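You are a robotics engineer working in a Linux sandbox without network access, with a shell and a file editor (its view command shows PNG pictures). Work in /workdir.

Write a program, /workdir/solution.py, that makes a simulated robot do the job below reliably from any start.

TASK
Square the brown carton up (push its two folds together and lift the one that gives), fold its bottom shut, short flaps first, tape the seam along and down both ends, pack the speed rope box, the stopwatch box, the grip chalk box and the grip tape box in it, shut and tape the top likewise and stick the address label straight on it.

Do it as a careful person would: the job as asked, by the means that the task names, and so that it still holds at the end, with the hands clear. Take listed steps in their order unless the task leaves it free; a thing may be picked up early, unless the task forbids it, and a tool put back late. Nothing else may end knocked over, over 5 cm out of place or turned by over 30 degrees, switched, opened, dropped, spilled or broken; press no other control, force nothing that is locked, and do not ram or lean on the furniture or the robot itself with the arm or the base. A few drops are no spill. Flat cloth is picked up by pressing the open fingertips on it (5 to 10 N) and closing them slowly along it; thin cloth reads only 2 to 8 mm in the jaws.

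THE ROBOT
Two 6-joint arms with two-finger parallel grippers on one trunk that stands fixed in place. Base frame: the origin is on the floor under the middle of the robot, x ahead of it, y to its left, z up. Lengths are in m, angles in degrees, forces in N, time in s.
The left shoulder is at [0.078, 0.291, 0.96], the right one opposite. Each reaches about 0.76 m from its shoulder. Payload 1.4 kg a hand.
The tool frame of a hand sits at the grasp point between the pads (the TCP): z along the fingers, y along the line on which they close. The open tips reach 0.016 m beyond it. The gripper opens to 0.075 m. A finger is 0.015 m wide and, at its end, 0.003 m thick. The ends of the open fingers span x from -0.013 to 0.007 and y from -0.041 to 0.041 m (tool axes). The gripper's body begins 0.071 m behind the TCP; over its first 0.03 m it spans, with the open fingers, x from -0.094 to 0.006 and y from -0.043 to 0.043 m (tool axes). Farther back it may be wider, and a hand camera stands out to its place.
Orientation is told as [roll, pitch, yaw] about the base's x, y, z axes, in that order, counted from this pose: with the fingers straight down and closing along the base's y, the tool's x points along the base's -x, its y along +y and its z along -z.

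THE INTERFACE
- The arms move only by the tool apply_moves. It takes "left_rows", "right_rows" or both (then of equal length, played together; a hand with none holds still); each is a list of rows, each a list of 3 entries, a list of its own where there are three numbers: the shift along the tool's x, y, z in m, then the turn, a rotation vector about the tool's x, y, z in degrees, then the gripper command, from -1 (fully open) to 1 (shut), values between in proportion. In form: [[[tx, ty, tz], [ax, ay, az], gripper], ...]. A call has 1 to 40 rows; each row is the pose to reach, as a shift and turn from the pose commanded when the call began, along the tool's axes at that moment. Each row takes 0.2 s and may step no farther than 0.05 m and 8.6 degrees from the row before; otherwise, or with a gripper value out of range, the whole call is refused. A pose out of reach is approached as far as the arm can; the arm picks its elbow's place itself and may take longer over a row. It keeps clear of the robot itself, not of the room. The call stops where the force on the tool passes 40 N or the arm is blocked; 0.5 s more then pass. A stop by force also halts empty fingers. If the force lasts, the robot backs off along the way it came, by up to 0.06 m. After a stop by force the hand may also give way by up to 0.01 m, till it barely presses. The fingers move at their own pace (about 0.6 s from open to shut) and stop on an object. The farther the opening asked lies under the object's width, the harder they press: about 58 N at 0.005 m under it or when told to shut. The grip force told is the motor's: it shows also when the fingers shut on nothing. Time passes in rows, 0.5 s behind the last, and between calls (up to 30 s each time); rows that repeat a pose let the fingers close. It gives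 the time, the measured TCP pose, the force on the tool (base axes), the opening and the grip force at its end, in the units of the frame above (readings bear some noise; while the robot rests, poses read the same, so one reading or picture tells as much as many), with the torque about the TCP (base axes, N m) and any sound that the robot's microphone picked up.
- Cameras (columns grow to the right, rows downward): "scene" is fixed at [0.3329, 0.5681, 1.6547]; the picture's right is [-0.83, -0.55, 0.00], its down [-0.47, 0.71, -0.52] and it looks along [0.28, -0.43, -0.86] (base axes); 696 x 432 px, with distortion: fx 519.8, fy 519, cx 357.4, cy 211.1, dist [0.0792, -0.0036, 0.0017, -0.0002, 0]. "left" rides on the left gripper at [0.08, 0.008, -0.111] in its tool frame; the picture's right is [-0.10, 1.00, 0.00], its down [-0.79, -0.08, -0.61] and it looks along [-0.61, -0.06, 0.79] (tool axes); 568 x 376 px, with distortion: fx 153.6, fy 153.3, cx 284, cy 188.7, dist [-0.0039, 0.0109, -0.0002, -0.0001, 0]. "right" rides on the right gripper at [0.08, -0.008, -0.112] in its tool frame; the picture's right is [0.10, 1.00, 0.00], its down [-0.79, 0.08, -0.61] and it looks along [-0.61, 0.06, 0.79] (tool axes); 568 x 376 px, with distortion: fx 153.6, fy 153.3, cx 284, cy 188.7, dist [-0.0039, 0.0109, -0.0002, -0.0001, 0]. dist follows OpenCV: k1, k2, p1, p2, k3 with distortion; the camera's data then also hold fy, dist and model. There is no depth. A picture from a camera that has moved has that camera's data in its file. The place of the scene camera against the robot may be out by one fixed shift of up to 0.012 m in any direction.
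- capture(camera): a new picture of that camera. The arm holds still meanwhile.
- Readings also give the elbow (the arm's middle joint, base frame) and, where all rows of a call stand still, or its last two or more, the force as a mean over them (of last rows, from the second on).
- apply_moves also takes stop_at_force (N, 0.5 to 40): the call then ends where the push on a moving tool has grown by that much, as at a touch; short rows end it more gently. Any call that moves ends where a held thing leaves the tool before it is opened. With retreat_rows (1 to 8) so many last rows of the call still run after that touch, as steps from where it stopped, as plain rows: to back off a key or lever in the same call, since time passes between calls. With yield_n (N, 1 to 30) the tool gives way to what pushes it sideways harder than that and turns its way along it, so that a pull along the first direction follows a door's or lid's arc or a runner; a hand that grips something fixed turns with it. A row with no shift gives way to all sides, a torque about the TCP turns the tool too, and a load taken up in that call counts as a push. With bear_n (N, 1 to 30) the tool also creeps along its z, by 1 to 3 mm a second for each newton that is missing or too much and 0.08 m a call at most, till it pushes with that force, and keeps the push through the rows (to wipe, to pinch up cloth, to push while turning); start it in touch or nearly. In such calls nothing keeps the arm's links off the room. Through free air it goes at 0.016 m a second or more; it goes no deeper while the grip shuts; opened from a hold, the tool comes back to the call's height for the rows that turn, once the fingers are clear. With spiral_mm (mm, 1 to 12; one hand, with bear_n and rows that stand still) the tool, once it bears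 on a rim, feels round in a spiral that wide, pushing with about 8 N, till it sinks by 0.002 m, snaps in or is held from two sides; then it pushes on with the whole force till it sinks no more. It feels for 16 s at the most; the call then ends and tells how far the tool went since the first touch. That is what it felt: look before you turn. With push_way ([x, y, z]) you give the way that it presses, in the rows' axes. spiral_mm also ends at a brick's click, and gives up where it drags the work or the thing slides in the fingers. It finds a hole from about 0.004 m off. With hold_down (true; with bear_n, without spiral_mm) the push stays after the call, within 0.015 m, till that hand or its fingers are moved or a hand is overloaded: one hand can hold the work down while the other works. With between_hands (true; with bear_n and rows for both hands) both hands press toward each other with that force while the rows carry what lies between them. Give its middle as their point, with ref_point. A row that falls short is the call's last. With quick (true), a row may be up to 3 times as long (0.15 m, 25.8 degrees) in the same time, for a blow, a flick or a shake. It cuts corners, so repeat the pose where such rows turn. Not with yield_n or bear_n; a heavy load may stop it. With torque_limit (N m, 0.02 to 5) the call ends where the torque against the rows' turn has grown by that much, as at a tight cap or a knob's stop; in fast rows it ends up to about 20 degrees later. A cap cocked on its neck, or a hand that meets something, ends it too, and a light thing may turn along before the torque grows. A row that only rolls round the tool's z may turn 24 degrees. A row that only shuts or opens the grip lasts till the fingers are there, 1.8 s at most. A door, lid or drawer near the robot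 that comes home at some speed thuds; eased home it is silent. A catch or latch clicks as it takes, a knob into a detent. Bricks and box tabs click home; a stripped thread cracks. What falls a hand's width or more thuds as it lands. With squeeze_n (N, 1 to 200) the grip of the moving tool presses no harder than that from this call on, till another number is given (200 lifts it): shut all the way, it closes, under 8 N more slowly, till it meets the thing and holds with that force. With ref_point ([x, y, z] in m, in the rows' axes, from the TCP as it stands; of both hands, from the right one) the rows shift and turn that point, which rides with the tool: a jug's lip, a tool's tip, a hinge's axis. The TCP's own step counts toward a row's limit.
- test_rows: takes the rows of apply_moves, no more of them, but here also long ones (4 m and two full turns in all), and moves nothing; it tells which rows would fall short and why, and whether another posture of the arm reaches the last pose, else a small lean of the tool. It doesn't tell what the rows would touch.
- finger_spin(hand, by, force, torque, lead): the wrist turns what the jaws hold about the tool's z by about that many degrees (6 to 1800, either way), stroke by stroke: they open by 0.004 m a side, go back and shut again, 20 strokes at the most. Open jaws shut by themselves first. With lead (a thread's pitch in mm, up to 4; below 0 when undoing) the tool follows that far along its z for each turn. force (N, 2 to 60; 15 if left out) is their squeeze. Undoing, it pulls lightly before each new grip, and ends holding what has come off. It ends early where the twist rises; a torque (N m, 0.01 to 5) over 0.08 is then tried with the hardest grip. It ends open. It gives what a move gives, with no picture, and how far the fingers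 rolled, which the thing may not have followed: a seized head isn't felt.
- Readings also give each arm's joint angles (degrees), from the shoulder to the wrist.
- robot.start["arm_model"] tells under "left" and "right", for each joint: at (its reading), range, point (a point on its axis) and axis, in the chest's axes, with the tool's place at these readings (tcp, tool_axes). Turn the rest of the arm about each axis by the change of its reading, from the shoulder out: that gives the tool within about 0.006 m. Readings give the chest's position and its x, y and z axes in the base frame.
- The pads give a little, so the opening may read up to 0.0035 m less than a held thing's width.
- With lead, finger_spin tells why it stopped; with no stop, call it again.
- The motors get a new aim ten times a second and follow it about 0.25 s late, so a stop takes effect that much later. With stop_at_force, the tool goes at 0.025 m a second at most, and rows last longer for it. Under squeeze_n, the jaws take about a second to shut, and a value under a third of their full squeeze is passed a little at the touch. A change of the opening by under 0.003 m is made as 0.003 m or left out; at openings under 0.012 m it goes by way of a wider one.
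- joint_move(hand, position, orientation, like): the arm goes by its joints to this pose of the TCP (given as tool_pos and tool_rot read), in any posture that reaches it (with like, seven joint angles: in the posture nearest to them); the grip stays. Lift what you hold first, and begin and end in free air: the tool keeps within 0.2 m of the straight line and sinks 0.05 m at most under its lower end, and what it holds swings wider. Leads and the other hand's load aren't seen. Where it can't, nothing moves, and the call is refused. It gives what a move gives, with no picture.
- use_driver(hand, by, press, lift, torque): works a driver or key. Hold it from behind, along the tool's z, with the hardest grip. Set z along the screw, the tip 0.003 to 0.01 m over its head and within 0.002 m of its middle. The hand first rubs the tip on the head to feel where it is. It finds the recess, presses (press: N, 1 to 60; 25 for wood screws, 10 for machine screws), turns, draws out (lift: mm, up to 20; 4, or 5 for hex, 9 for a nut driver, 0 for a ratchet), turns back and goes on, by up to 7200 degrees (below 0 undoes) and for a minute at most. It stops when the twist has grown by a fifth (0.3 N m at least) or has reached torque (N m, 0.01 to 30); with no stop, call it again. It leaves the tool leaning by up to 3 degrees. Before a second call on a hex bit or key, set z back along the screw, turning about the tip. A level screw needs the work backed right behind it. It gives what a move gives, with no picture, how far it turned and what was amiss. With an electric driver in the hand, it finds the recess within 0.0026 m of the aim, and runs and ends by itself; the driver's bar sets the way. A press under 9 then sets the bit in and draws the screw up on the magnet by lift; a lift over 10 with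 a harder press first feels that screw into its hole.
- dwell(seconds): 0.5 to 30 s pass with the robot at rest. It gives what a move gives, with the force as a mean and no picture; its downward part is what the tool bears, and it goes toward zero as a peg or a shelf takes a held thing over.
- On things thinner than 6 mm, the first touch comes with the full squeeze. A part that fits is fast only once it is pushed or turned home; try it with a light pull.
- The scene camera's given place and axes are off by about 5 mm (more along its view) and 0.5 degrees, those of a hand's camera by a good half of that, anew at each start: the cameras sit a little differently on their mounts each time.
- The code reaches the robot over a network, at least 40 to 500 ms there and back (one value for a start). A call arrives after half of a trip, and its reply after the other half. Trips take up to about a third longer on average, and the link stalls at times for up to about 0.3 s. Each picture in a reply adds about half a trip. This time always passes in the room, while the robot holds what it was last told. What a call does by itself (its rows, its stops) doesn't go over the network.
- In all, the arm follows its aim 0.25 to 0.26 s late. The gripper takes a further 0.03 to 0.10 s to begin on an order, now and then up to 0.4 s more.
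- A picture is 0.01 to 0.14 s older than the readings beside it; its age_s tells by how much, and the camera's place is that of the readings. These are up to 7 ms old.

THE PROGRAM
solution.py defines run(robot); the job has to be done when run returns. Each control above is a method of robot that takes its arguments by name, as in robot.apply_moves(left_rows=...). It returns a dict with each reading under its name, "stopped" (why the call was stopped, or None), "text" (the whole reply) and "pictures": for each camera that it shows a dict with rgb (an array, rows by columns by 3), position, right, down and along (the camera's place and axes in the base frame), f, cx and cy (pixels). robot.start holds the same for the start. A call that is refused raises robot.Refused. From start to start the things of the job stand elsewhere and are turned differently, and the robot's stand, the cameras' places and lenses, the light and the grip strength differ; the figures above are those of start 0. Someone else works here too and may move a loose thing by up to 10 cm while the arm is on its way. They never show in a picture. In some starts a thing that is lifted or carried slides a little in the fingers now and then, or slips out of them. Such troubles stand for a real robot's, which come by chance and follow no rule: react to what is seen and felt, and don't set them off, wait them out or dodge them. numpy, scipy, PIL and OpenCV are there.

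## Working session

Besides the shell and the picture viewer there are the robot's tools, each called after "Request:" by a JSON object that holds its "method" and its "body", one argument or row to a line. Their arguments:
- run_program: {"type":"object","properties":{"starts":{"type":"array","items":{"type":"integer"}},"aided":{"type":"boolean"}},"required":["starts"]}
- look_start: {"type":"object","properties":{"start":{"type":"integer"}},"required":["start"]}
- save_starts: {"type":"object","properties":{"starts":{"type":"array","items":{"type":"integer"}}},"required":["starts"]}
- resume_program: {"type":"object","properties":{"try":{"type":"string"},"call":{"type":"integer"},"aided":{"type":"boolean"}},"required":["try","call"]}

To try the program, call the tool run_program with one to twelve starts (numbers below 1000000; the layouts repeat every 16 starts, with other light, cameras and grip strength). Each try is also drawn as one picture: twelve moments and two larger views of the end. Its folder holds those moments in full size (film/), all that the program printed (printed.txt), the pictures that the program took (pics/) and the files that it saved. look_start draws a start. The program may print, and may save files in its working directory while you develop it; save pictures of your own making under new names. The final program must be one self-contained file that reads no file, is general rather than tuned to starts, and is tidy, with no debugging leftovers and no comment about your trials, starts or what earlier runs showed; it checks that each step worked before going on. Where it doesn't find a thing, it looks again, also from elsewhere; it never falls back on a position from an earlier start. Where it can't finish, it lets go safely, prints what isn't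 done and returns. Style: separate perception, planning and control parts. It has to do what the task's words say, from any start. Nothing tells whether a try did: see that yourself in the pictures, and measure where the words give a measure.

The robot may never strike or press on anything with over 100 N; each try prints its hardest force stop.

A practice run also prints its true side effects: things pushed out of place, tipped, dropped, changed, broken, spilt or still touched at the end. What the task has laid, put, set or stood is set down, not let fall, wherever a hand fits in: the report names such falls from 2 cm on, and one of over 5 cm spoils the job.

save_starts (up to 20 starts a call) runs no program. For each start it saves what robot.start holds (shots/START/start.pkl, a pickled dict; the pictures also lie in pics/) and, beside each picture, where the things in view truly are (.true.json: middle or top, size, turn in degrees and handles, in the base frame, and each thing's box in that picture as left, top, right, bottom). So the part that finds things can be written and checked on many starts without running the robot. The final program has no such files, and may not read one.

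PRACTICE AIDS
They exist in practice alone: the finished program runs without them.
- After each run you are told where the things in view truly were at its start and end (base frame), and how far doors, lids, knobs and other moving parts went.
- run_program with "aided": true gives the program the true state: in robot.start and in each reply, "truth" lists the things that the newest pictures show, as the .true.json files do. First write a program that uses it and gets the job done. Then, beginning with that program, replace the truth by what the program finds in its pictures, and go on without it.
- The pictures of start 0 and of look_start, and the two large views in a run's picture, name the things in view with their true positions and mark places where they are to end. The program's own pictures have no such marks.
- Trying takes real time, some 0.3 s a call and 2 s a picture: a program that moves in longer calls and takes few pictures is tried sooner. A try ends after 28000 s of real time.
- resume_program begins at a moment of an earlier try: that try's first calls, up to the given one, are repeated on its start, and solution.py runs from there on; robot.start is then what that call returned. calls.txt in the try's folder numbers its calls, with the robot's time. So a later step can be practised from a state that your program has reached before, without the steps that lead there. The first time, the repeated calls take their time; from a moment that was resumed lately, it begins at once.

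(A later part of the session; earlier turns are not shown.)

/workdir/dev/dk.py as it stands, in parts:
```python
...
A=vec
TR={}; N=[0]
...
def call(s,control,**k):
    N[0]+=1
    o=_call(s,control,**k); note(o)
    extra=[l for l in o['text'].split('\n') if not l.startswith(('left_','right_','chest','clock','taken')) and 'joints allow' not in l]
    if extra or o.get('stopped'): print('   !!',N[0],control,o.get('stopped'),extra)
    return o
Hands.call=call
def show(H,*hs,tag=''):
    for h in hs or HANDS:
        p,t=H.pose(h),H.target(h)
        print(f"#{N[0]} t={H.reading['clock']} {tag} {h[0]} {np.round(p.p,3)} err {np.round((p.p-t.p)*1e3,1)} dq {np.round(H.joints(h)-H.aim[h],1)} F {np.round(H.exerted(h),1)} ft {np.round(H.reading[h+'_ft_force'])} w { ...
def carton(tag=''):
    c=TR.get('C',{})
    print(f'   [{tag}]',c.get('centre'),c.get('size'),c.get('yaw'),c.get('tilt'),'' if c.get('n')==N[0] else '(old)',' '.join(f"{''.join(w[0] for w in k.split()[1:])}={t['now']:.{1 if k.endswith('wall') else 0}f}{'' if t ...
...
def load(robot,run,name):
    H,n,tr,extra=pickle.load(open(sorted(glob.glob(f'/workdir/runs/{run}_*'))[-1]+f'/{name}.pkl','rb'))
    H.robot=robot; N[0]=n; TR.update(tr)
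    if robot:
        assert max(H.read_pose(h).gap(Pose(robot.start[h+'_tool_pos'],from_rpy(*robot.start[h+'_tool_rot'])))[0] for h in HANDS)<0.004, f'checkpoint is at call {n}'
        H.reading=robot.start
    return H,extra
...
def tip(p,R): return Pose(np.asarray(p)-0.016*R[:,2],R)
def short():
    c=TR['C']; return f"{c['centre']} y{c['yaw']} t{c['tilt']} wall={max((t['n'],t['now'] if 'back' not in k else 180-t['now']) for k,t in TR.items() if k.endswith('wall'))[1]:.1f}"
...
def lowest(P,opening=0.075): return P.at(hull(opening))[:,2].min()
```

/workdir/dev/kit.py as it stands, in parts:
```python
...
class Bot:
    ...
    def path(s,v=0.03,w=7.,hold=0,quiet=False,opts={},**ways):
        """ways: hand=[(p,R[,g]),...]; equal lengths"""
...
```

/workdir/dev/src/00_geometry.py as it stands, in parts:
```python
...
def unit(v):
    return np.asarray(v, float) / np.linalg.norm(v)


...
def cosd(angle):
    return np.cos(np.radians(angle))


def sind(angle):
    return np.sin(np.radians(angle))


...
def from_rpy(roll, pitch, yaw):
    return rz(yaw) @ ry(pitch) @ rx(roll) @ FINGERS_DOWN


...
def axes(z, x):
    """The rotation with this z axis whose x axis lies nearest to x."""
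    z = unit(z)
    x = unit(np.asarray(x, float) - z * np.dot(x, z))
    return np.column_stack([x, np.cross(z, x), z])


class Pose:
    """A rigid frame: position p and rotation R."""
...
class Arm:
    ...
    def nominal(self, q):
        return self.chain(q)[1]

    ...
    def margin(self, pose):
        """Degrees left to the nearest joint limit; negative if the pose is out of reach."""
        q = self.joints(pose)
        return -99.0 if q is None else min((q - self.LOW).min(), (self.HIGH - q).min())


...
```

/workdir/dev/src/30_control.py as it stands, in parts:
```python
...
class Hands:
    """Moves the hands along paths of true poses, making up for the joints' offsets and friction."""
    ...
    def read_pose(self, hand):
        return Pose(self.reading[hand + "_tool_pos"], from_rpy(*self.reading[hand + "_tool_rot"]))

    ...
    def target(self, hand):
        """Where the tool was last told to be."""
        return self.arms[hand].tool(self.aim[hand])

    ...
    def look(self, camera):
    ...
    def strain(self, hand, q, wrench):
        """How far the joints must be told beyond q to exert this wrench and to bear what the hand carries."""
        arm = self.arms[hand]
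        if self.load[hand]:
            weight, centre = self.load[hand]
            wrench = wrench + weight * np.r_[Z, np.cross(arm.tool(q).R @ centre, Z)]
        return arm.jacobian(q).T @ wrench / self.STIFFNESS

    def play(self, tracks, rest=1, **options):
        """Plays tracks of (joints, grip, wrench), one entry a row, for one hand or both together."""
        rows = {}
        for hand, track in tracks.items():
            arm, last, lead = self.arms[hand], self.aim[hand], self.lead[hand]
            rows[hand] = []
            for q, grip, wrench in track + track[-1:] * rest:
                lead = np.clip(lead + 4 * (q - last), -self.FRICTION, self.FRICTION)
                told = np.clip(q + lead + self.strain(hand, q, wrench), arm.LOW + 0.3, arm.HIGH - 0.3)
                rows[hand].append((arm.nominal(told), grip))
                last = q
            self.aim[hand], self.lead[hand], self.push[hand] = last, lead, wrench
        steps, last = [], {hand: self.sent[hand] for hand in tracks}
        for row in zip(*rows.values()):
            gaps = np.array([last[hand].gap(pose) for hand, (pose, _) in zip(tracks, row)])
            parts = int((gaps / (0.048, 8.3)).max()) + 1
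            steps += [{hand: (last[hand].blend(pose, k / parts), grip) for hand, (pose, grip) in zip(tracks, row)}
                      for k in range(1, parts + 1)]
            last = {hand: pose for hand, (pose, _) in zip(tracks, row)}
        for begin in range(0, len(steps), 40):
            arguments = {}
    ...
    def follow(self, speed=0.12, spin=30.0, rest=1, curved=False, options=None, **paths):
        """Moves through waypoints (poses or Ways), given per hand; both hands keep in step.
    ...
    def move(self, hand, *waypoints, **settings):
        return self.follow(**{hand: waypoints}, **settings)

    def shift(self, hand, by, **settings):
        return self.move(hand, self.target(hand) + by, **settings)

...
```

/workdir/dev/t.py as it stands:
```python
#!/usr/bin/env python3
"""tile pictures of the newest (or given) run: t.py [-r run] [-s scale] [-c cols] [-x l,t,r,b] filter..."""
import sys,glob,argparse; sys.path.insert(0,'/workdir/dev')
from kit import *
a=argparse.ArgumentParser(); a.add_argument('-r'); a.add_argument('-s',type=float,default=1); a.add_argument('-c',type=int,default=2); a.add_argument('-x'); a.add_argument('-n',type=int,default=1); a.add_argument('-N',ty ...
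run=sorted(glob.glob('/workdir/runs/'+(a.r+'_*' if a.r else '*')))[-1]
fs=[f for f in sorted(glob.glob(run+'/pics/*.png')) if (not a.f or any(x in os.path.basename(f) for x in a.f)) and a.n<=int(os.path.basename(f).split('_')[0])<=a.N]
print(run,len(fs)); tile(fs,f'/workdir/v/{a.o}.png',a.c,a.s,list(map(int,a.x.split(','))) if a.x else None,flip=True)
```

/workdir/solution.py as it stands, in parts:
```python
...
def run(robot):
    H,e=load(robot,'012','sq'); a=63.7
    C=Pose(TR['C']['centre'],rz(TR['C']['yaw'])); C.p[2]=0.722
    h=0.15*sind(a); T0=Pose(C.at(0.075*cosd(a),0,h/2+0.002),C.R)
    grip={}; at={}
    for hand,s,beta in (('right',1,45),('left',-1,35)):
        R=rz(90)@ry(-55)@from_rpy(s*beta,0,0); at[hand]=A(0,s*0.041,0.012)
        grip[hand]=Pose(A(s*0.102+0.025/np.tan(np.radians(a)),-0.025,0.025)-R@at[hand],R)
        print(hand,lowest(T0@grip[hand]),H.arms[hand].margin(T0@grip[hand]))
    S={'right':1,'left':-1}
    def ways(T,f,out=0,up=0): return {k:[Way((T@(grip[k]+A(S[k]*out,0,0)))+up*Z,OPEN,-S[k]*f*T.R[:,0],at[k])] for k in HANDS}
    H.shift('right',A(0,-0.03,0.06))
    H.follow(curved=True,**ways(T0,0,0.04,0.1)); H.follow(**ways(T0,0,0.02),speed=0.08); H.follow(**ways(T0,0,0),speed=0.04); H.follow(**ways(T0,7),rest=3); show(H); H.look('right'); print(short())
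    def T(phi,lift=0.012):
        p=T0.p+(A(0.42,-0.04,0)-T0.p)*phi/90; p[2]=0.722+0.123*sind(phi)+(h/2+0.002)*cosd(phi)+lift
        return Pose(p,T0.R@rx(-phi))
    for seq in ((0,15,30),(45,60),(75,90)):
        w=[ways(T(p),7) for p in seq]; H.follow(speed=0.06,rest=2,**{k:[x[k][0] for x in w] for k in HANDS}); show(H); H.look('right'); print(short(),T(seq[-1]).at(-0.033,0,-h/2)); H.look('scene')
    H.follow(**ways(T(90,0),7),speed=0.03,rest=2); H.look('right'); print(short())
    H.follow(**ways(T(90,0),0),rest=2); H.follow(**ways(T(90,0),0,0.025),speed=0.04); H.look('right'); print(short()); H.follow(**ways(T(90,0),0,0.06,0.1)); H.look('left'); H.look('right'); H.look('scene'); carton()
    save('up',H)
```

```bash
cd /workdir; python3 - <<'E'
s=open('dev/dk.py').read()
s=s.replace("    return o\nHands.call=call","""    r,s.robot=s.robot,None; rd=s.reading; s.reading={k:v for k,v in rd.items() if k not in('pictures','truth')}
    with open('states.pkl','ab') as f: pickle.dump((N[0],pickle.dumps((s,TR,KEEP))),f)
    s.robot,s.reading=r,rd
    return o
KEEP={}
def resume(robot,run,n):
    f=open(sorted(glob.glob(f'/workdir/runs/{run}_*'))[-1]+'/states.pkl','rb')
    while True:
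        k,b=pickle.load(f)
        if k==n: break
    H,tr,keep=pickle.loads(b); H.robot=robot; N[0]=n; TR.update(tr); KEEP.update(keep)
    if robot:
        assert max(H.read_pose(h).gap(Pose(robot.start[h+'_tool_pos'],from_rpy(*robot.start[h+'_tool_rot'])))[0] for h in HANDS)<0.004, 'wrong call'
        H.reading=robot.start
    return H
Hands.call=call""")
open('dev/dk.py','w').write(s)
s=open('solution.py').read()
s=s.replace("('left',-1,35)","('left',-1,42)").replace("A(0.42,-0.04,0)","A(0.39,-0.04,0)").replace("ry(-55)","ry(-58)")
open('solution.py','w').write(s)
E
```

```text
(no output)
```

Request:
{"method": "resume_program", "body": {
  "try": "012_start9",
  "call": 48,
  "aided": true
}}

```text
start 9: the program crashed; ended at 123 s after 20 calls; force stops 0; side effects: pp carton back is still touched; picture: runs/021_start9/film.png
truly, at the start (base frame, m): brown carton middle [0.385, 0.005, 0.724], turned -90.0 degrees; speed rope box middle [0.447, 0.346, 0.738], turned 101.0 degrees; brown carton inside top [0.343, 0.005, 0.8], turned -90.0 degrees; stopwatch box middle [0.315, 0.2, 0.734], turned 3.0 degrees; grip chalk box middle [0.476, 0.181, 0.738], turned 15.0 degrees; grip tape box middle [0.598, 0.126, 0.737], turned -85.0 degrees; address label middle [0.586, -0.26, 0.795], turned -90.0 degrees; red tape gun middle [0.414, -0.426, 0.749], turned 10.0 degrees; brown carton left bottom flap middle [0.303, 0.03, 0.73], turned to 0.0 degrees (shut 90.0, open 0.0); brown carton left wall middle [0.385, 0.03, 0.73], turned to 2.0 degrees (shut 90.0, open 0.0); brown carton front bottom flap middle [0.299, 0.005, 0.724], turned to 0.0 degrees (shut 90.0, open 0.0); brown carton left top flap middle [0.467, 0.03, 0.73], turned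 to 0.0 degrees (shut 90.0, open 0.0); brown carton front top flap middle [0.471, 0.005, 0.724], turned to 0.0 degrees (shut 90.0, open 0.0); brown carton right bottom flap middle [0.303, -0.17, 0.726], turned to -0.0 degrees (shut 90.0, open 0.0); game ball middle [0.305, -0.715, 0.733], turned 90.0 degrees; brown carton right wall middle [0.385, -0.17, 0.726], turned to 2.0 degrees (shut 90.0, open 0.0)
truly, at the end (base frame, m): brown carton middle [0.42, -0.008, 0.724], turned -89.0 degrees; speed rope box middle [0.447, 0.346, 0.738], turned 101.0 degrees; stopwatch box middle [0.315, 0.2, 0.734], turned 3.0 degrees; grip chalk box middle [0.481, 0.19, 0.738], turned 12.0 degrees; grip tape box middle [0.598, 0.126, 0.737], turned -85.0 degrees; brown carton left wall middle [0.418, 0.088, 0.801], turned to 85.6 degrees (shut 90.0, open 0.0); brown carton left bottom flap middle [0.336, 0.087, 0.801], turned to 0.0 degrees (shut 90.0, open 0.0); brown carton left top flap middle [0.501, 0.089, 0.801], turned to 0.1 degrees (shut 90.0, open 0.0); brown carton right wall middle [0.421, -0.115, 0.8], turned to 85.6 degrees (shut 90.0, open 0.0); brown carton back wall middle [0.42, -0.019, 0.877], turned to 94.4 degrees (shut 90.0, open 0.0); brown carton right bottom flap middle [0.339, -0.117, 0.8], turned to -0.0 degrees (shut 90.0, open 0.0); brown carton back bottom flap middle [0.334, -0.02, 0.877], turned to 0.1 degrees (shut 90.0, open 0.0); brown carton back top flap middle [0.506, -0.018, 0.877], turned to 0.1 degrees (shut 90.0, open 0.0); brown carton right top flap middle [0.504, -0.114, 0.8], turned to 0.0 degrees (shut 90.0, open 0.0); brown carton front bottom flap middle [0.333, -0.009, 0.724], turned to 0.3 degrees (shut 90.0, open 0.0); brown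 carton front top flap middle [0.506, -0.007, 0.725], turned to 1.2 degrees (shut 90.0, open 0.0)
truly, parts that move: brown carton left bottom flap turns from 90 (shut) to 0 (open) degrees: 0 at the start, 0 to 0 on the way, 0 at the end; brown carton left wall turns from 90 (shut) to 0 (open) degrees: 2 at the start, 2 to 85.6 on the way, 85.6 at the end; brown carton front bottom flap turns from 90 (shut) to 0 (open) degrees: 0 at the start, 0 to 0.3 on the way, 0.3 at the end; brown carton left top flap turns from 90 (shut) to 0 (open) degrees: 0 at the start, 0 to 0.1 on the way, 0.1 at the end; brown carton front top flap turns from 90 (shut) to 0 (open) degrees: 0 at the start, 0 to 1.3 on the way, 1.2 at the end; brown carton right bottom flap turns from 90 (shut) to 0 (open) degrees: -0 at the start, -0 to -0 on the way, -0 at the end; brown carton right wall turns from 90 (shut) to 0 (open) degrees: 2 at the start, 2 to 85.6 on the way, 85.6 at the end; brown carton back wall turns from 90 (shut) to 0 (open) degrees: 116.3 at the start, 94.4 to 116.3 on the way, 94.4 at the end
619
left 0.7459261323024107 21.384535264757403
#53 t=107.4  l [0.392 0.092 0.809] err [ 3.4 -0.4  2.6] dq [-0.1 -0.  -0.3 -0.5  0.3  0.4] F [ 0.3 -6.7 -1. ] ft [-2. 10.  4.] w 0.0745
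#53 t=107.4  r [ 0.373 -0.188  0.803] err [-3.1 -0.1 -2.7] dq [ 0.   0.4  0.5 -0.4  0.3  0.7] F [ 1.2  6.7 -1. ] ft [ 1. -9.  2.] w 0.0742
[0.397, -0.007, 0.724] y-93.0 t0 wall=65.4
#55 t=110.8  l [0.393 0.087 0.871] err [-4.2 -3.1 -1.8] dq [ 0.6  0.   0.4 -0.2 -0.2  0.2] F [-0.4 -4.4  0.8] ft [-7.  5. -1.] w 0.0748
#55 t=110.8  r [ 0.383 -0.187  0.871] err [-0.4  2.5 -0.5] dq [ 0.3  0.3 -0.1 -0.2 -0.1  1.1] F [ 0.2  5.1 -0.1] ft [-6. -2. -0.] w 0.0742
[0.357, -0.033, 0.781] y-89.0 t25 wall=77.1 [ 0.359  -0.0027  0.7972]
#58 t=113.8  l [0.403 0.085 0.89 ] err [-3.1 -3.4 -0.5] dq [ 0.6 -0.1  0.3 -0.2 -0.   0.1] F [-0.1 -4.9  0.5] ft [-9.  6. -1.] w 0.0748
#58 t=113.8  r [ 0.391 -0.189  0.888] err [-0.2  1.5 -0.5] dq [ 0.3  0.1 -0.  -0.1  0.1  0. ] F [ 0.1  5.7 -0.2] ft [-8. -2. -1.] w 0.0742
[0.354, -0.03, 0.808] y-89.0 t35 wall=77.1 [ 0.334  -0.0027  0.8415]
#61 t=116.8  l [0.413 0.073 0.875] err [  0.9 -14.6   9.1] dq [ 1.1 -0.6 -0.  -1.1 -3.5  0.2] F [-1.3 -2.2 -0.9] ft [-12.   1.  -0.] w 0.0751
#61 t=116.8  r [ 0.399 -0.18   0.871] err [ 2.7 12.   6.3] dq [ 0.9 -0.  -0.1 -0.1 -3.4  0.1] F [-0.9  2.7 -1. ] ft [-9.  1.  2.] w 0.0745
[0.42, -0.008, 0.724] y-89.0 t0 wall=75.1 [ 0.3246 -0.0035  0.857 ]
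[0.42, -0.008, 0.724] y-89.0 t0 wall=75.1
[0.42, -0.008, 0.724] y-89.0 t0 wall=85.6
Traceback (most recent call last):
  File "solution.py", line 22, in run
    H.follow(**ways(T(90,0),0),rest=2); H.follow(**ways(T(90,0),0,0.025),speed=0.04); H.look('right'); print(short()); H.follow(**ways(T(90,0),0,0.06,0.1)); H.look('left'); H.look('right'); H.look('scene'); carton()
                                                                                                                       ~~~~~~~~^^^^^^^^^^^^^^^^^^^^^^^^^^^^
  File "/workdir/dev/src/30_control.py", line 143, in follow
    q = self.reach(hand, pose) if way.pose else q_before
        ~~~~~~~~~~^^^^^^^^^^^^
  File "/workdir/dev/src/30_control.py", line 160, in reach
    raise Failed(f"the {hand} hand cannot reach {np.round(pose.p, 3).tolist()}")
sol.Failed: the left hand cannot reach [0.415, 0.147, 0.954]
```

```bash
cd /workdir; cat > solution.py <<'E'
import sys; sys.path.insert(0,'/workdir/dev')
from dk import *
def run(robot):
    H,e=load(robot,'012','sq'); a=63.7
    C=Pose(TR['C']['centre'],rz(TR['C']['yaw'])); C.p[2]=0.722
    T0=Pose(C.at(0,0,0.077),C.R)
    grip={}; S={'right':1,'left':-1}; theta,beta=52,52
    for hand,s in S.items():
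        d=A(0,sind(theta),-cosd(theta)); n=A(-s,0,0); R=axes(d*cosd(beta)+n*sind(beta),n*cosd(beta)-d*sind(beta))
        grip[hand]=Pose(A(s*0.103,-0.008,0.012)-R@A(0.0075,0,0.016),R)
        print(hand,lowest(T0@grip[hand]),H.arms[hand].margin(T0@grip[hand]))
    def ways(T,f,out=(0,0),up=0): return {k:[Way((T@(grip[k]+A(S[k]*o,0,0)))+up*Z,OPEN,-S[k]*f*T.R[:,0])] for k,o in zip(HANDS,out)}
    H.shift('right',A(0,-0.03,0.06))
    H.follow(curved=True,**ways(T0,0,(0.01,0.1),0.1)); H.follow(**ways(T0,0,(-0.01,0.08)),speed=0.08); H.follow(**ways(T0,0,(-0.028,0.06)),speed=0.04); H.look('right'); H.look('scene'); print(short())
    T0=T0+0.028*T0.R[:,0]
    H.follow(**ways(T0,3,(0,0.02)),speed=0.03);H.follow(**ways(T0,7),speed=0.03,rest=3); show(H); H.look('right'); print(short()); H.look('scene')
    def T(phi,lift=0.012):
        p=T0.p+(A(0.41,-0.04,0)-T0.p)*phi/90; p[2]=0.722+0.123*sind(phi)+0.077*cosd(phi)+lift
        return Pose(p,T0.R@rx(-phi))
    for seq in ((0,15,30),(45,60),(75,90)):
        w=[ways(T(p),7) for p in seq]; H.follow(speed=0.06,rest=2,**{k:[x[k][0] for x in w] for k in HANDS}); show(H); H.look('right'); print(short(),T(seq[-1]).at(0,0,-0.075)); H.look('scene')
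    H.follow(**ways(T(90,0),7),speed=0.03,rest=2); H.look('right'); print(short())
    H.follow(**ways(T(90,0),0),rest=2); H.follow(**ways(T(90,0),0,(0.03,0.03)),speed=0.04); H.look('right'); print(short()); H.follow(**ways(T(90,0),0,(0.06,0.06),0.03)); H.look('left'); H.look('right'); H.look('scene'); carton()
E
```

```text
(no output)
```

Request:
{"method": "resume_program", "body": {
  "try": "012_start9",
  "call": 48,
  "aided": true
}}

```text
start 9: the program crashed; ended at 127 s after 24 calls; force stops 0; side effects: pp carton left top is still touched; pp carton back top is still touched; picture: runs/022_start9/film.png
truly, at the start (base frame, m): brown carton middle [0.385, 0.005, 0.724], turned -90.0 degrees; speed rope box middle [0.447, 0.346, 0.738], turned 101.0 degrees; brown carton inside top [0.343, 0.005, 0.8], turned -90.0 degrees; stopwatch box middle [0.315, 0.2, 0.734], turned 3.0 degrees; grip chalk box middle [0.476, 0.181, 0.738], turned 15.0 degrees; grip tape box middle [0.598, 0.126, 0.737], turned -85.0 degrees; address label middle [0.586, -0.26, 0.795], turned -90.0 degrees; red tape gun middle [0.414, -0.426, 0.749], turned 10.0 degrees; brown carton left bottom flap middle [0.303, 0.03, 0.73], turned to 0.0 degrees (shut 90.0, open 0.0); brown carton left wall middle [0.385, 0.03, 0.73], turned to 2.0 degrees (shut 90.0, open 0.0); brown carton front bottom flap middle [0.299, 0.005, 0.724], turned to 0.0 degrees (shut 90.0, open 0.0); brown carton left top flap middle [0.467, 0.03, 0.73], turned to 0.0 degrees (shut 90.0, open 0.0); brown carton front top flap middle [0.471, 0.005, 0.724], turned to 0.0 degrees (shut 90.0, open 0.0); brown carton right bottom flap middle [0.303, -0.17, 0.726], turned to -0.0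 degrees (shut 90.0, open 0.0); game ball middle [0.305, -0.715, 0.733], turned 90.0 degrees; brown carton right wall middle [0.385, -0.17, 0.726], turned to 2.0 degrees (shut 90.0, open 0.0)
truly, at the end (base frame, m): brown carton middle [0.39, -0.032, 0.728], turned -94.0 degrees; speed rope box middle [0.447, 0.346, 0.738], turned 101.0 degrees; stopwatch box middle [0.315, 0.2, 0.734], turned 3.0 degrees; grip chalk box middle [0.481, 0.19, 0.738], turned 12.0 degrees; grip tape box middle [0.598, 0.126, 0.737], turned -85.0 degrees; address label middle [0.586, -0.26, 0.795], turned -90.0 degrees; brown carton right wall middle [0.39, -0.118, 0.803], turned to 102.5 degrees (shut 90.0, open 0.0); brown carton right top flap middle [0.472, -0.123, 0.796], turned to 1.3 degrees (shut 90.0, open 0.0); brown carton left wall middle [0.405, 0.085, 0.802], turned to 102.5 degrees (shut 90.0, open 0.0); brown carton left top flap middle [0.487, 0.079, 0.795], turned to -0.1 degrees (shut 90.0, open 0.0); brown carton back wall middle [0.405, 0.0, 0.877], turned to 77.5 degrees (shut 90.0, open 0.0); brown carton back top flap middle [0.49, -0.007, 0.869], turned to 1.5 degrees (shut 90.0, open 0.0); brown carton right bottom flap middle [0.308, -0.111, 0.809], turned to -0.0 degrees (shut 90.0, open 0.0); brown carton left bottom flap middle [0.323, 0.092, 0.809], turned to 0.0 degrees (shut 90.0, open 0.0); brown carton back bottom flap middle [0.319, 0.006, 0.884], turned to 0.0 degrees (shut 90.0, open 0.0); brown carton front top flap middle [0.476, -0.038, 0.724], turned to 4.7 degrees (shut 90.0, open 0.0)
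truly, parts that move: brown carton left bottom flap turns from 90 (shut) to 0 (open) degrees: 0 at the start, 0 to 0 on the way, 0 at the end; brown carton left wall turns from 90 (shut) to 0 (open) degrees: 2 at the start, 2 to 102.5 on the way, 102.5 at the end; brown carton front bottom flap turns from 90 (shut) to 0 (open) degrees: 0 at the start, 0 to 0 on the way, 0 at the end; brown carton left top flap turns from 90 (shut) to 0 (open) degrees: 0 at the start, -0.1 to 0.4 on the way, -0.1 at the end; brown carton front top flap turns from 90 (shut) to 0 (open) degrees: 0 at the start, 0 to 5.3 on the way, 4.7 at the end; brown carton right bottom flap turns from 90 (shut) to 0 (open) degrees: -0 at the start, -0 to -0 on the way, -0 at the end; brown carton right wall turns from 90 (shut) to 0 (open) degrees: 2 at the start, 2 to 102.5 on the way, 102.5 at the end; brown carton back wall turns from 90 (shut) to 0 (open) degrees: 116.3 at the start, 77.5 to 116.3 on the way, 77.5 at the end
y-93.0 t0 wall=63.7
#56 t=110.6  l [0.386 0.083 0.816] err [-0.6 -6.4  2.8] dq [ 1.  -0.  -0.4 -0.5 -0.1  0.5] F [-2.2 -1.6  1. ] ft [-0.  5.  5.] w 0.0751
#56 t=110.6  r [ 0.366 -0.146  0.814] err [-7.7  4.8  0.8] dq [ 0.6  0.3  0.6 -0.5 -1.3  0.7] F [ 0.1  4.6 -0.5] ft [ 1. -6.  2.] w 0.0745
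[0.391, -0.031, 0.724] y-93.0 t0 wall=89.7
#59 t=114.5  l [0.398 0.08  0.882] err [-3.6 -6.6  1.7] dq [ 0.8  0.5 -0.4 -0.2 -1.2 -0.6] F [-0.3 -3.6  0.4] ft [ 1.  4. -4.] w 0.0751
#59 t=114.5  r [ 0.387 -0.149  0.882] err [-2.3  4.7  1.5] dq [ 0.7  0.1 -0.1  0.2 -0.7 -0.2] F [0.1 4.2 0.6] ft [ 0. -2. -4.] w 0.0745
[0.391, -0.032, 0.724] y-94.0 t0 wall=88.9 [ 0.3602 -0.032   0.7972]
#62 t=117.4  l [0.415 0.072 0.906] err [ -2.5 -10.8  10. ] dq [ 1.2 -0.4 -0.1 -0.7 -2.6  0.2] F [-0.5 -2.2 -0.4] ft [-7.  0.  2.] w 0.0751
#62 t=117.4  r [ 0.402 -0.148  0.904] err [-2.1  9.4  8.6] dq [ 1.  -0.  -0.2  0.5 -2.8 -0.4] F [ 0.6  2.9 -0.9] ft [-7.  1.  1.] w 0.0745
[0.391, -0.032, 0.724] y-94.0 t0 wall=88.6 [ 0.339  -0.0336  0.8415]
#65 t=120.5  l [0.444 0.065 0.901] err [ 13.  -14.3  32.9] dq [ 0.8 -1.6 -1.1 -0.6 -7.4 -1.2] F [-2.2 -2.6 -4.7] ft [-7.  2.  6.] w 0.0748
#65 t=120.5  r [ 0.432 -0.151  0.897] err [14.4 10.  28.7] dq [ 0.6 -1.6 -0.9  0.8 -6.9 -1.2] F [-1.5  3.8 -4.9] ft [-6. -1.  7.] w 0.0742
[0.391, -0.032, 0.727] y-94.0 t3 wall=87.6 [ 0.3351 -0.0361  0.857 ]
[0.391, -0.032, 0.728] y-94.0 t5 wall=87.7
[0.39, -0.032, 0.728] y-94.0 t5 wall=102.5
Traceback (most recent call last):
  File "solution.py", line 23, in run
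    H.follow(**ways(T(90,0),0),rest=2); H.follow(**ways(T(90,0),0,(0.03,0.03)),speed=0.04); H.look('right'); print(short()); H.follow(**ways(T(90,0),0,(0.06,0.06),0.03)); H.look('left'); H.look('right'); H.look('scene'); carton()
                                                                                                                             ~~~~~~~~^^^^^^^^^^^^^^^^^^^^^^^^^^^^^^^^^^^^
  File "/workdir/dev/src/30_control.py", line 143, in follow
    q = self.reach(hand, pose) if way.pose else q_before
        ~~~~~~~~~~^^^^^^^^^^^^
  File "/workdir/dev/src/30_control.py", line 160, in reach
    raise Failed(f"the {hand} hand cannot reach {np.round(pose.p, 3).tolist()}")
sol.Failed: the left hand cannot reach [0.434, 0.139, 0.886]
```

```bash
cd /workdir; python3 dev/t.py -c 3 -s 1.3 -x 200,60,560,330 -n 60 scene right; ls runs/022_start9/pics/*.png | xargs -n1 basename | tr '\n' ' '
```

```text
/workdir/runs/022_start9 13
064_scene.png 070_right.png 071_scene.png 074_right.png 075_scene.png 077_right.png 078_scene.png 080_right.png 081_scene.png 083_right.png 084_scene.png 086_right.png 089_right.png 
```

View /workdir/v/a.png

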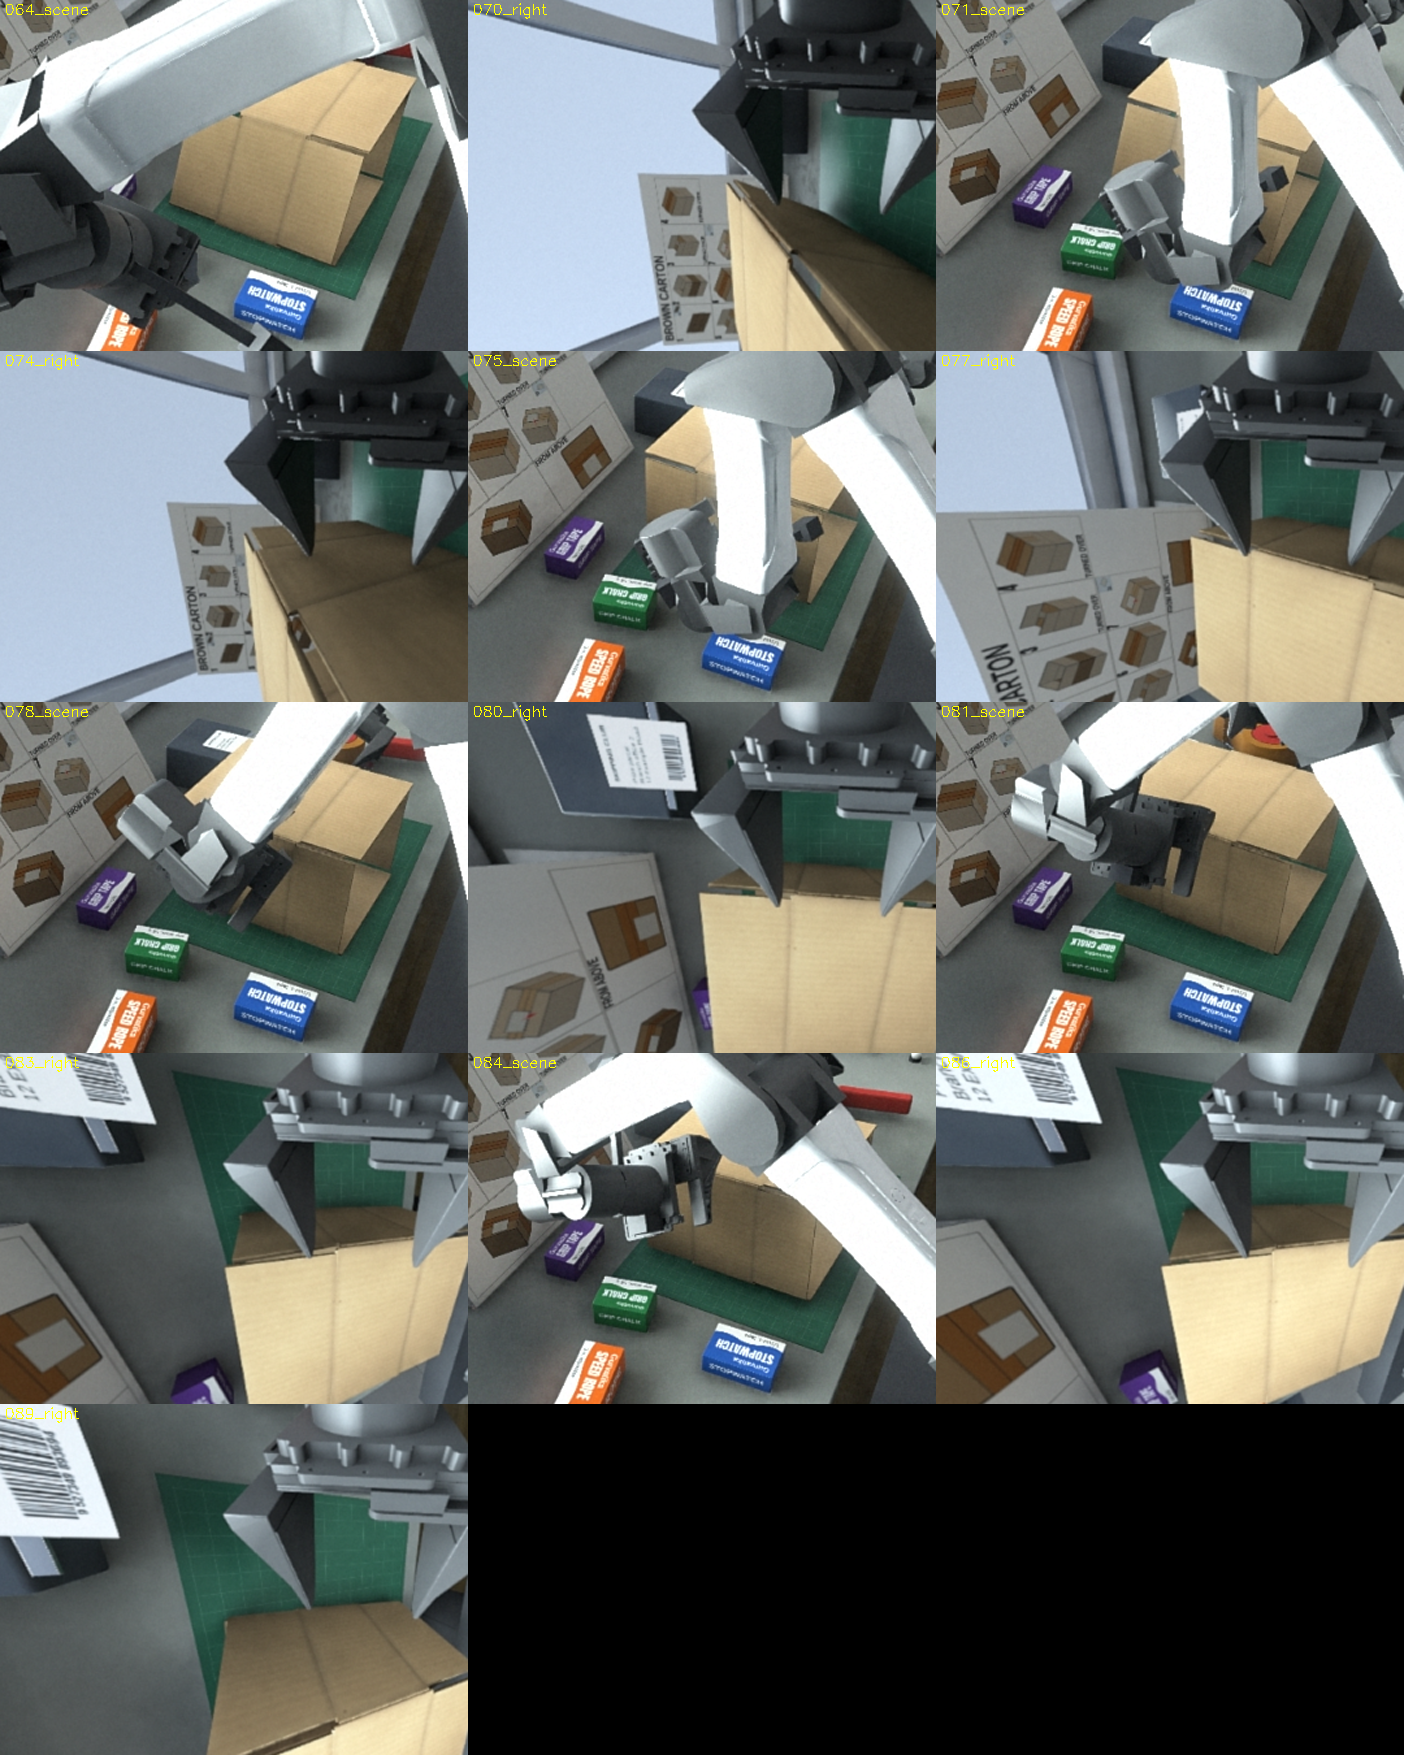

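```bash
cd /workdir; python3 - <<'E'
s=open('dev/src/30_control.py').read()
old=s[s.index("            arm, last, lead = self.arms[hand], self.aim[hand], self.lead[hand]"):s.index("        steps, last = [], {hand")]
new='''            arm, lead = self.arms[hand], self.lead[hand]
            last = self.aim[hand] + self.strain(hand, self.aim[hand], self.push[hand])
            rows[hand] = []
            for q, grip, wrench in track + track[-1:] * rest:
                strained = q + self.strain(hand, q, wrench)
                lead = np.clip(lead + 4 * (strained - last), -self.FRICTION, self.FRICTION)
                rows[hand].append((arm.nominal(np.clip(strained + lead, arm.LOW + 0.3, arm.HIGH - 0.3)), grip))
                last = strained
            self.aim[hand], self.lead[hand], self.push[hand] = q, lead, wrench
'''
open('dev/src/30_control.py','w').write(s.replace(old,new))
s=open('solution.py').read()
s=s.replace("s*0.103","s*0.099").replace("ways(T0,7)","ways(T0,12)").replace("ways(T(p),7)","ways(T(p),12)").replace("ways(T(90,0),7)","ways(T(90,0),12)").replace("H.follow(**ways(T(90,0),0,(0.06,0.06),0.03));","H.follow(curved=True,left=[Pose(A(0.33,0.2,0.98),from_rpy(0,0,0))],right=[Pose(A(0.33,-0.28,0.98),from_rpy(0,0,0))]);").replace("; H.look('scene')\n","\n").replace("show(H); H.look('right'); print(short(),T","H.look('right'); print(short(),T")
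open('solution.py','w').write(s)
E
```

```text
(no output)
```

Request:
{"method": "resume_program", "body": {
  "try": "012_start9",
  "call": 48,
  "aided": true
}}

```text
start 9: the program ran to its end; ended at 132 s after 24 calls; force stops 0; side effects: none; picture: runs/023_start9/film.png
truly, at the start (base frame, m): brown carton middle [0.385, 0.005, 0.724], turned -90.0 degrees; speed rope box middle [0.447, 0.346, 0.738], turned 101.0 degrees; brown carton inside top [0.343, 0.005, 0.8], turned -90.0 degrees; stopwatch box middle [0.315, 0.2, 0.734], turned 3.0 degrees; grip chalk box middle [0.476, 0.181, 0.738], turned 15.0 degrees; grip tape box middle [0.598, 0.126, 0.737], turned -85.0 degrees; address label middle [0.586, -0.26, 0.795], turned -90.0 degrees; red tape gun middle [0.414, -0.426, 0.749], turned 10.0 degrees; brown carton left bottom flap middle [0.303, 0.03, 0.73], turned to 0.0 degrees (shut 90.0, open 0.0); brown carton left wall middle [0.385, 0.03, 0.73], turned to 2.0 degrees (shut 90.0, open 0.0); brown carton front bottom flap middle [0.299, 0.005, 0.724], turned to 0.0 degrees (shut 90.0, open 0.0); brown carton left top flap middle [0.467, 0.03, 0.73], turned to 0.0 degrees (shut 90.0, open 0.0); brown carton front top flap middle [0.471, 0.005, 0.724], turned to 0.0 degrees (shut 90.0, open 0.0); brown carton right bottom flap middle [0.303, -0.17, 0.726], turned to -0.0 degrees (shut 90.0, open 0.0); game ball middle [0.305, -0.715, 0.733], turned 90.0 degrees; brown carton right wall middle [0.385, -0.17, 0.726], turned to 2.0 degrees (shut 90.0, open 0.0)
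truly, at the end (base frame, m): brown carton middle [0.42, -0.109, 0.724], turned -106.0 degrees; speed rope box middle [0.447, 0.346, 0.738], turned 101.0 degrees; brown carton inside top [0.379, -0.097, 0.801], turned -106.0 degrees; stopwatch box middle [0.315, 0.2, 0.734], turned 3.0 degrees; grip chalk box middle [0.481, 0.19, 0.738], turned 12.0 degrees; grip tape box middle [0.598, 0.126, 0.737], turned -85.0 degrees; address label middle [0.586, -0.26, 0.795], turned -90.0 degrees; brown carton right wall middle [0.391, -0.209, 0.801], turned to 88.1 degrees (shut 90.0, open 0.0); brown carton right bottom flap middle [0.312, -0.187, 0.8], turned to -0.0 degrees (shut 90.0, open 0.0); brown carton back wall middle [0.419, -0.114, 0.877], turned to 91.9 degrees (shut 90.0, open 0.0); brown carton back bottom flap middle [0.336, -0.09, 0.877], turned to 0.1 degrees (shut 90.0, open 0.0); brown carton right top flap middle [0.47, -0.232, 0.8], turned to 0.0 degrees (shut 90.0, open 0.0); brown carton back top flap middle [0.502, -0.138, 0.877], turned to 0.0 degrees (shut 90.0, open 0.0); brown carton left bottom flap middle [0.368, 0.009, 0.801], turned to -0.0 degrees (shut 90.0, open 0.0); red tape gun middle [0.414, -0.426, 0.749], turned 10.0 degrees; brown carton left wall middle [0.447, -0.013, 0.801], turned to 88.1 degrees (shut 90.0, open 0.0)
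truly, parts that move: brown carton left bottom flap turns from 90 (shut) to 0 (open) degrees: 0 at the start, 0 to 0 on the way, -0 at the end; brown carton left wall turns from 90 (shut) to 0 (open) degrees: 2 at the start, 2 to 93.8 on the way, 88.1 at the end; brown carton front bottom flap turns from 90 (shut) to 0 (open) degrees: 0 at the start, -0.1 to 0 on the way, -0.1 at the end; brown carton left top flap turns from 90 (shut) to 0 (open) degrees: 0 at the start, 0 to 0.1 on the way, 0.1 at the end; brown carton front top flap turns from 90 (shut) to 0 (open) degrees: 0 at the start, 0 to 1.3 on the way, 1.3 at the end; brown carton right bottom flap turns from 90 (shut) to 0 (open) degrees: -0 at the start, -0 to -0 on the way, -0 at the end; brown carton right wall turns from 90 (shut) to 0 (open) degrees: 2 at the start, 2 to 93.8 on the way, 88.1 at the end; brown carton back wall turns from 90 (shut) to 0 (open) degrees: 116.3 at the start, 86.2 to 128.4 on the way, 91.9 at the end
right 0.7498172764773244 14.313844923194054
left 0.7498172764773244 22.617158658984764
[0.393, -0.003, 0.724] y-93.0 t0 wall=63.7
#56 t=110.6  l [0.369 0.065 0.825] err [-17.9 -20.4  11.3] dq [ 2.7  0.  -0.6 -1.1 -5.   0.6] F [-0.4 -0.8 -0.3] ft [-0.  2.  2.] w 0.0751
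#56 t=110.6  r [ 0.355 -0.128  0.819] err [-19.2  18.1   5.7] dq [ 2.5  0.2  0.4 -0.  -4.3  0.6] F [-0.3  1.   0.6] ft [ 1. -2.  2.] w 0.0745
[0.395, -0.025, 0.775] y-87.0 t31 wall=52.4
[0.398, -0.041, 0.798] y-80.0 t47 wall=52.5 [ 0.3602 -0.032   0.7972]
[0.401, -0.049, 0.822] y-73.0 t49 wall=51.6 [ 0.339  -0.0336  0.8415]
[0.44, -0.08, 0.813] y-88.0 t65 wall=53.2 [ 0.3351 -0.0361  0.857 ]
[0.44, -0.08, 0.813] y-90.0 t64 wall=53.3
[0.437, -0.114, 0.788] y-90.0 t40 wall=93.8
   [] [0.42, -0.109, 0.724] [0.2, 0.096, 0.004] -106.0 0  bbf=0 btf=0 bw=91.9 fbf=-0? ftf=1? lbf=-0 ltf=0? lw=88.1 rbf=-0 rtf=0 rw=88.1
```

```bash
cd /workdir; cat > solution.py <<'E'
import sys; sys.path.insert(0,'/workdir/dev')
from dk import *
def run(robot):
    H,e=load(robot,'010','sq'); print(short())
    H.move('right',Way(H.target('right')+A(0,-0.002,0.03),push=FREE),speed=0.1,rest=3); H.look('right'); print(short())
    H.move('left',Way(push=FREE),Way(H.target('left')+A(0,0.03,0.04)),H.target('left')+A(-0.05,0.2,0.2)); H.look('right'); print(short())
    for k in range(2): H.call('dwell',seconds=10); H.look('right'); print(short())
    C=Pose(TR['C']['centre'],rz(TR['C']['yaw'])); C.p[2]=0.722
    R=from_rpy(0,-10,0)
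    def P(a,out=0): return tip(C.at(0.104+0.12*cosd(a)/sind(a)+out,0,0.12),from_rpy(30,-10,0))
    for a in (90,100,110,120):
        H.move('right',P(70,0.03)+0.06*Z,P(70,0.03),speed=0.08); H.move('right',P(a),speed=0.03,rest=3); H.look('right'); print('push',a,short())
        H.move('right',P(a,0.06),speed=0.05,rest=3); H.look('right'); print('   free',short())
E
```

```text
(no output)
```

Request:
{"method": "resume_program", "body": {
  "try": "010_start9",
  "call": 22,
  "aided": true
}}

```text
start 9: the program ran to its end; ended at 105 s after 28 calls; force stops 0; side effects: none; picture: runs/024_start9/film.png
truly, at the start (base frame, m): brown carton middle [0.385, 0.005, 0.724], turned -90.0 degrees; speed rope box middle [0.447, 0.346, 0.738], turned 101.0 degrees; brown carton inside top [0.343, 0.005, 0.8], turned -90.0 degrees; stopwatch box middle [0.315, 0.2, 0.734], turned 3.0 degrees; grip chalk box middle [0.476, 0.181, 0.738], turned 15.0 degrees; grip tape box middle [0.598, 0.126, 0.737], turned -85.0 degrees; address label middle [0.586, -0.26, 0.795], turned -90.0 degrees; red tape gun middle [0.414, -0.426, 0.749], turned 10.0 degrees; brown carton left bottom flap middle [0.303, 0.03, 0.73], turned to 0.0 degrees (shut 90.0, open 0.0); brown carton left wall middle [0.385, 0.03, 0.73], turned to 2.0 degrees (shut 90.0, open 0.0); brown carton front bottom flap middle [0.299, 0.005, 0.724], turned to 0.0 degrees (shut 90.0, open 0.0); brown carton left top flap middle [0.467, 0.03, 0.73], turned to 0.0 degrees (shut 90.0, open 0.0); brown carton front top flap middle [0.471, 0.005, 0.724], turned to 0.0 degrees (shut 90.0, open 0.0); brown carton right bottom flap middle [0.303, -0.17, 0.726], turned to -0.0 degrees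 (shut 90.0, open 0.0); game ball middle [0.305, -0.715, 0.733], turned 90.0 degrees; brown carton right wall middle [0.385, -0.17, 0.726], turned to 2.0 degrees (shut 90.0, open 0.0)
truly, at the end (base frame, m): brown carton middle [0.385, 0.031, 0.724], turned -87.0 degrees; speed rope box middle [0.447, 0.346, 0.738], turned 101.0 degrees; brown carton inside top [0.343, 0.029, 0.8], turned -87.0 degrees; stopwatch box middle [0.315, 0.2, 0.734], turned 3.0 degrees; grip chalk box middle [0.476, 0.181, 0.738], turned 15.0 degrees; grip tape box middle [0.598, 0.126, 0.737], turned -85.0 degrees; address label middle [0.586, -0.26, 0.795], turned -90.0 degrees; brown carton back wall middle [0.39, -0.087, 0.819], turned to 142.2 degrees (shut 90.0, open 0.0); brown carton back bottom flap middle [0.304, -0.091, 0.819], turned to 0.0 degrees (shut 90.0, open 0.0); brown carton back top flap middle [0.477, -0.083, 0.819], turned to 0.0 degrees (shut 90.0, open 0.0); brown carton right wall middle [0.393, -0.129, 0.77], turned to 37.8 degrees (shut 90.0, open 0.0); brown carton right bottom flap middle [0.31, -0.133, 0.77], turned to -0.0 degrees (shut 90.0, open 0.0); brown carton right top flap middle [0.475, -0.125, 0.77], turned to -0.0 degrees (shut 90.0, open 0.0); brown carton left wall middle [0.383, 0.073, 0.773], turned to 37.8 degrees (shut 90.0, open 0.0); brown carton left bottom flap middle [0.3, 0.069, 0.773], turned to 0.1 degrees (shut 90.0, open 0.0); brown carton front bottom flap middle [0.298, 0.027, 0.724], turned to 1.1 degrees (shut 90.0, open 0.0)
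truly, parts that move: brown carton left bottom flap turns from 90 (shut) to 0 (open) degrees: 0 at the start, 0 to 0.1 on the way, 0.1 at the end; brown carton left wall turns from 90 (shut) to 0 (open) degrees: 2 at the start, 2 to 96 on the way, 37.8 at the end; brown carton front bottom flap turns from 90 (shut) to 0 (open) degrees: 0 at the start, 0 to 1.1 on the way, 1.1 at the end; brown carton left top flap turns from 90 (shut) to 0 (open) degrees: 0 at the start, 0 to 0 on the way, 0 at the end; brown carton front top flap turns from 90 (shut) to 0 (open) degrees: 0 at the start, 0 to 0 on the way, 0 at the end; brown carton right bottom flap turns from 90 (shut) to 0 (open) degrees: -0 at the start, -0 to -0 on the way, -0 at the end; brown carton right wall turns from 90 (shut) to 0 (open) degrees: 2 at the start, 2 to 96 on the way, 37.8 at the end; brown carton back wall turns from 90 (shut) to 0 (open) degrees: 84 at the start, 84 to 142.2 on the way, 142.2 at the end
[0.386, 0.009, 0.726] y-91.0 t1 wall=96.0
[0.383, 0.009, 0.739] y-93.0 t7 wall=75.7
[0.385, 0.031, 0.724] y-87.0 t0 wall=37.8
[0.385, 0.031, 0.724] y-87.0 t0 wall=37.8
[0.385, 0.031, 0.724] y-87.0 t0 wall=37.8
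push 90 [0.385, 0.031, 0.724] y-87.0 t0 wall=37.8
   free [0.385, 0.031, 0.724] y-87.0 t0 wall=37.8
push 100 [0.385, 0.031, 0.724] y-87.0 t0 wall=37.8
   free [0.385, 0.031, 0.724] y-87.0 t0 wall=37.8
push 110 [0.385, 0.031, 0.724] y-87.0 t0 wall=37.8
   free [0.385, 0.031, 0.724] y-87.0 t0 wall=37.8
push 120 [0.385, 0.031, 0.724] y-87.0 t0 wall=37.8
   free [0.385, 0.031, 0.724] y-87.0 t0 wall=37.8
```

```bash
cd /workdir; cat > solution.py <<'E'
import sys; sys.path.insert(0,'/workdir/dev')
from dk import *
def run(robot):
    H,e=load(robot,'010','sq')
    C=Pose(TR['C']['centre'],rz(TR['C']['yaw'])); C.p[2]=0.722
    def way(a,F,out=0):
        d=C.R@A(0.2+0.15*cosd(a),0,0.15*sind(a)); d=unit(unit(d)+0.4*Z)
        c=C.at(0.1+(0.152+out)*cosd(a)+0.003+out,0,0.005+(0.152+out)*sind(a)); R=from_rpy(-9,-10-np.clip(a-96,0,30)*0.7,0); at=A(0,0.005,0.004)
        return Way(Pose(c-R@at,R),push=-F*d,at=at)
    H.move('right',way(102,3),speed=0.04)
    H.move('left',Way(push=FREE),Way(H.target('left')+A(0,0.06,0.07)),H.target('left')+A(-0.05,0.25,0.2))
    H.move('right',*[way(a,3) for a in np.linspace(102,130,7)[1:]],speed=0.04,rest=3); H.look('right'); print(short())
    for a in (120,110,100,90):
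        H.move('right',way(a+5,0,0.004),way(a,0,0.004),speed=0.04,rest=3); H.look('right'); print('  back',a,short())
    H.shift('right',A(0,-0.05,0.04),speed=0.08); H.look('right'); print(short()); H.call('dwell',seconds=10); H.look('right'); print(short())
E
```

```text
(no output)
```

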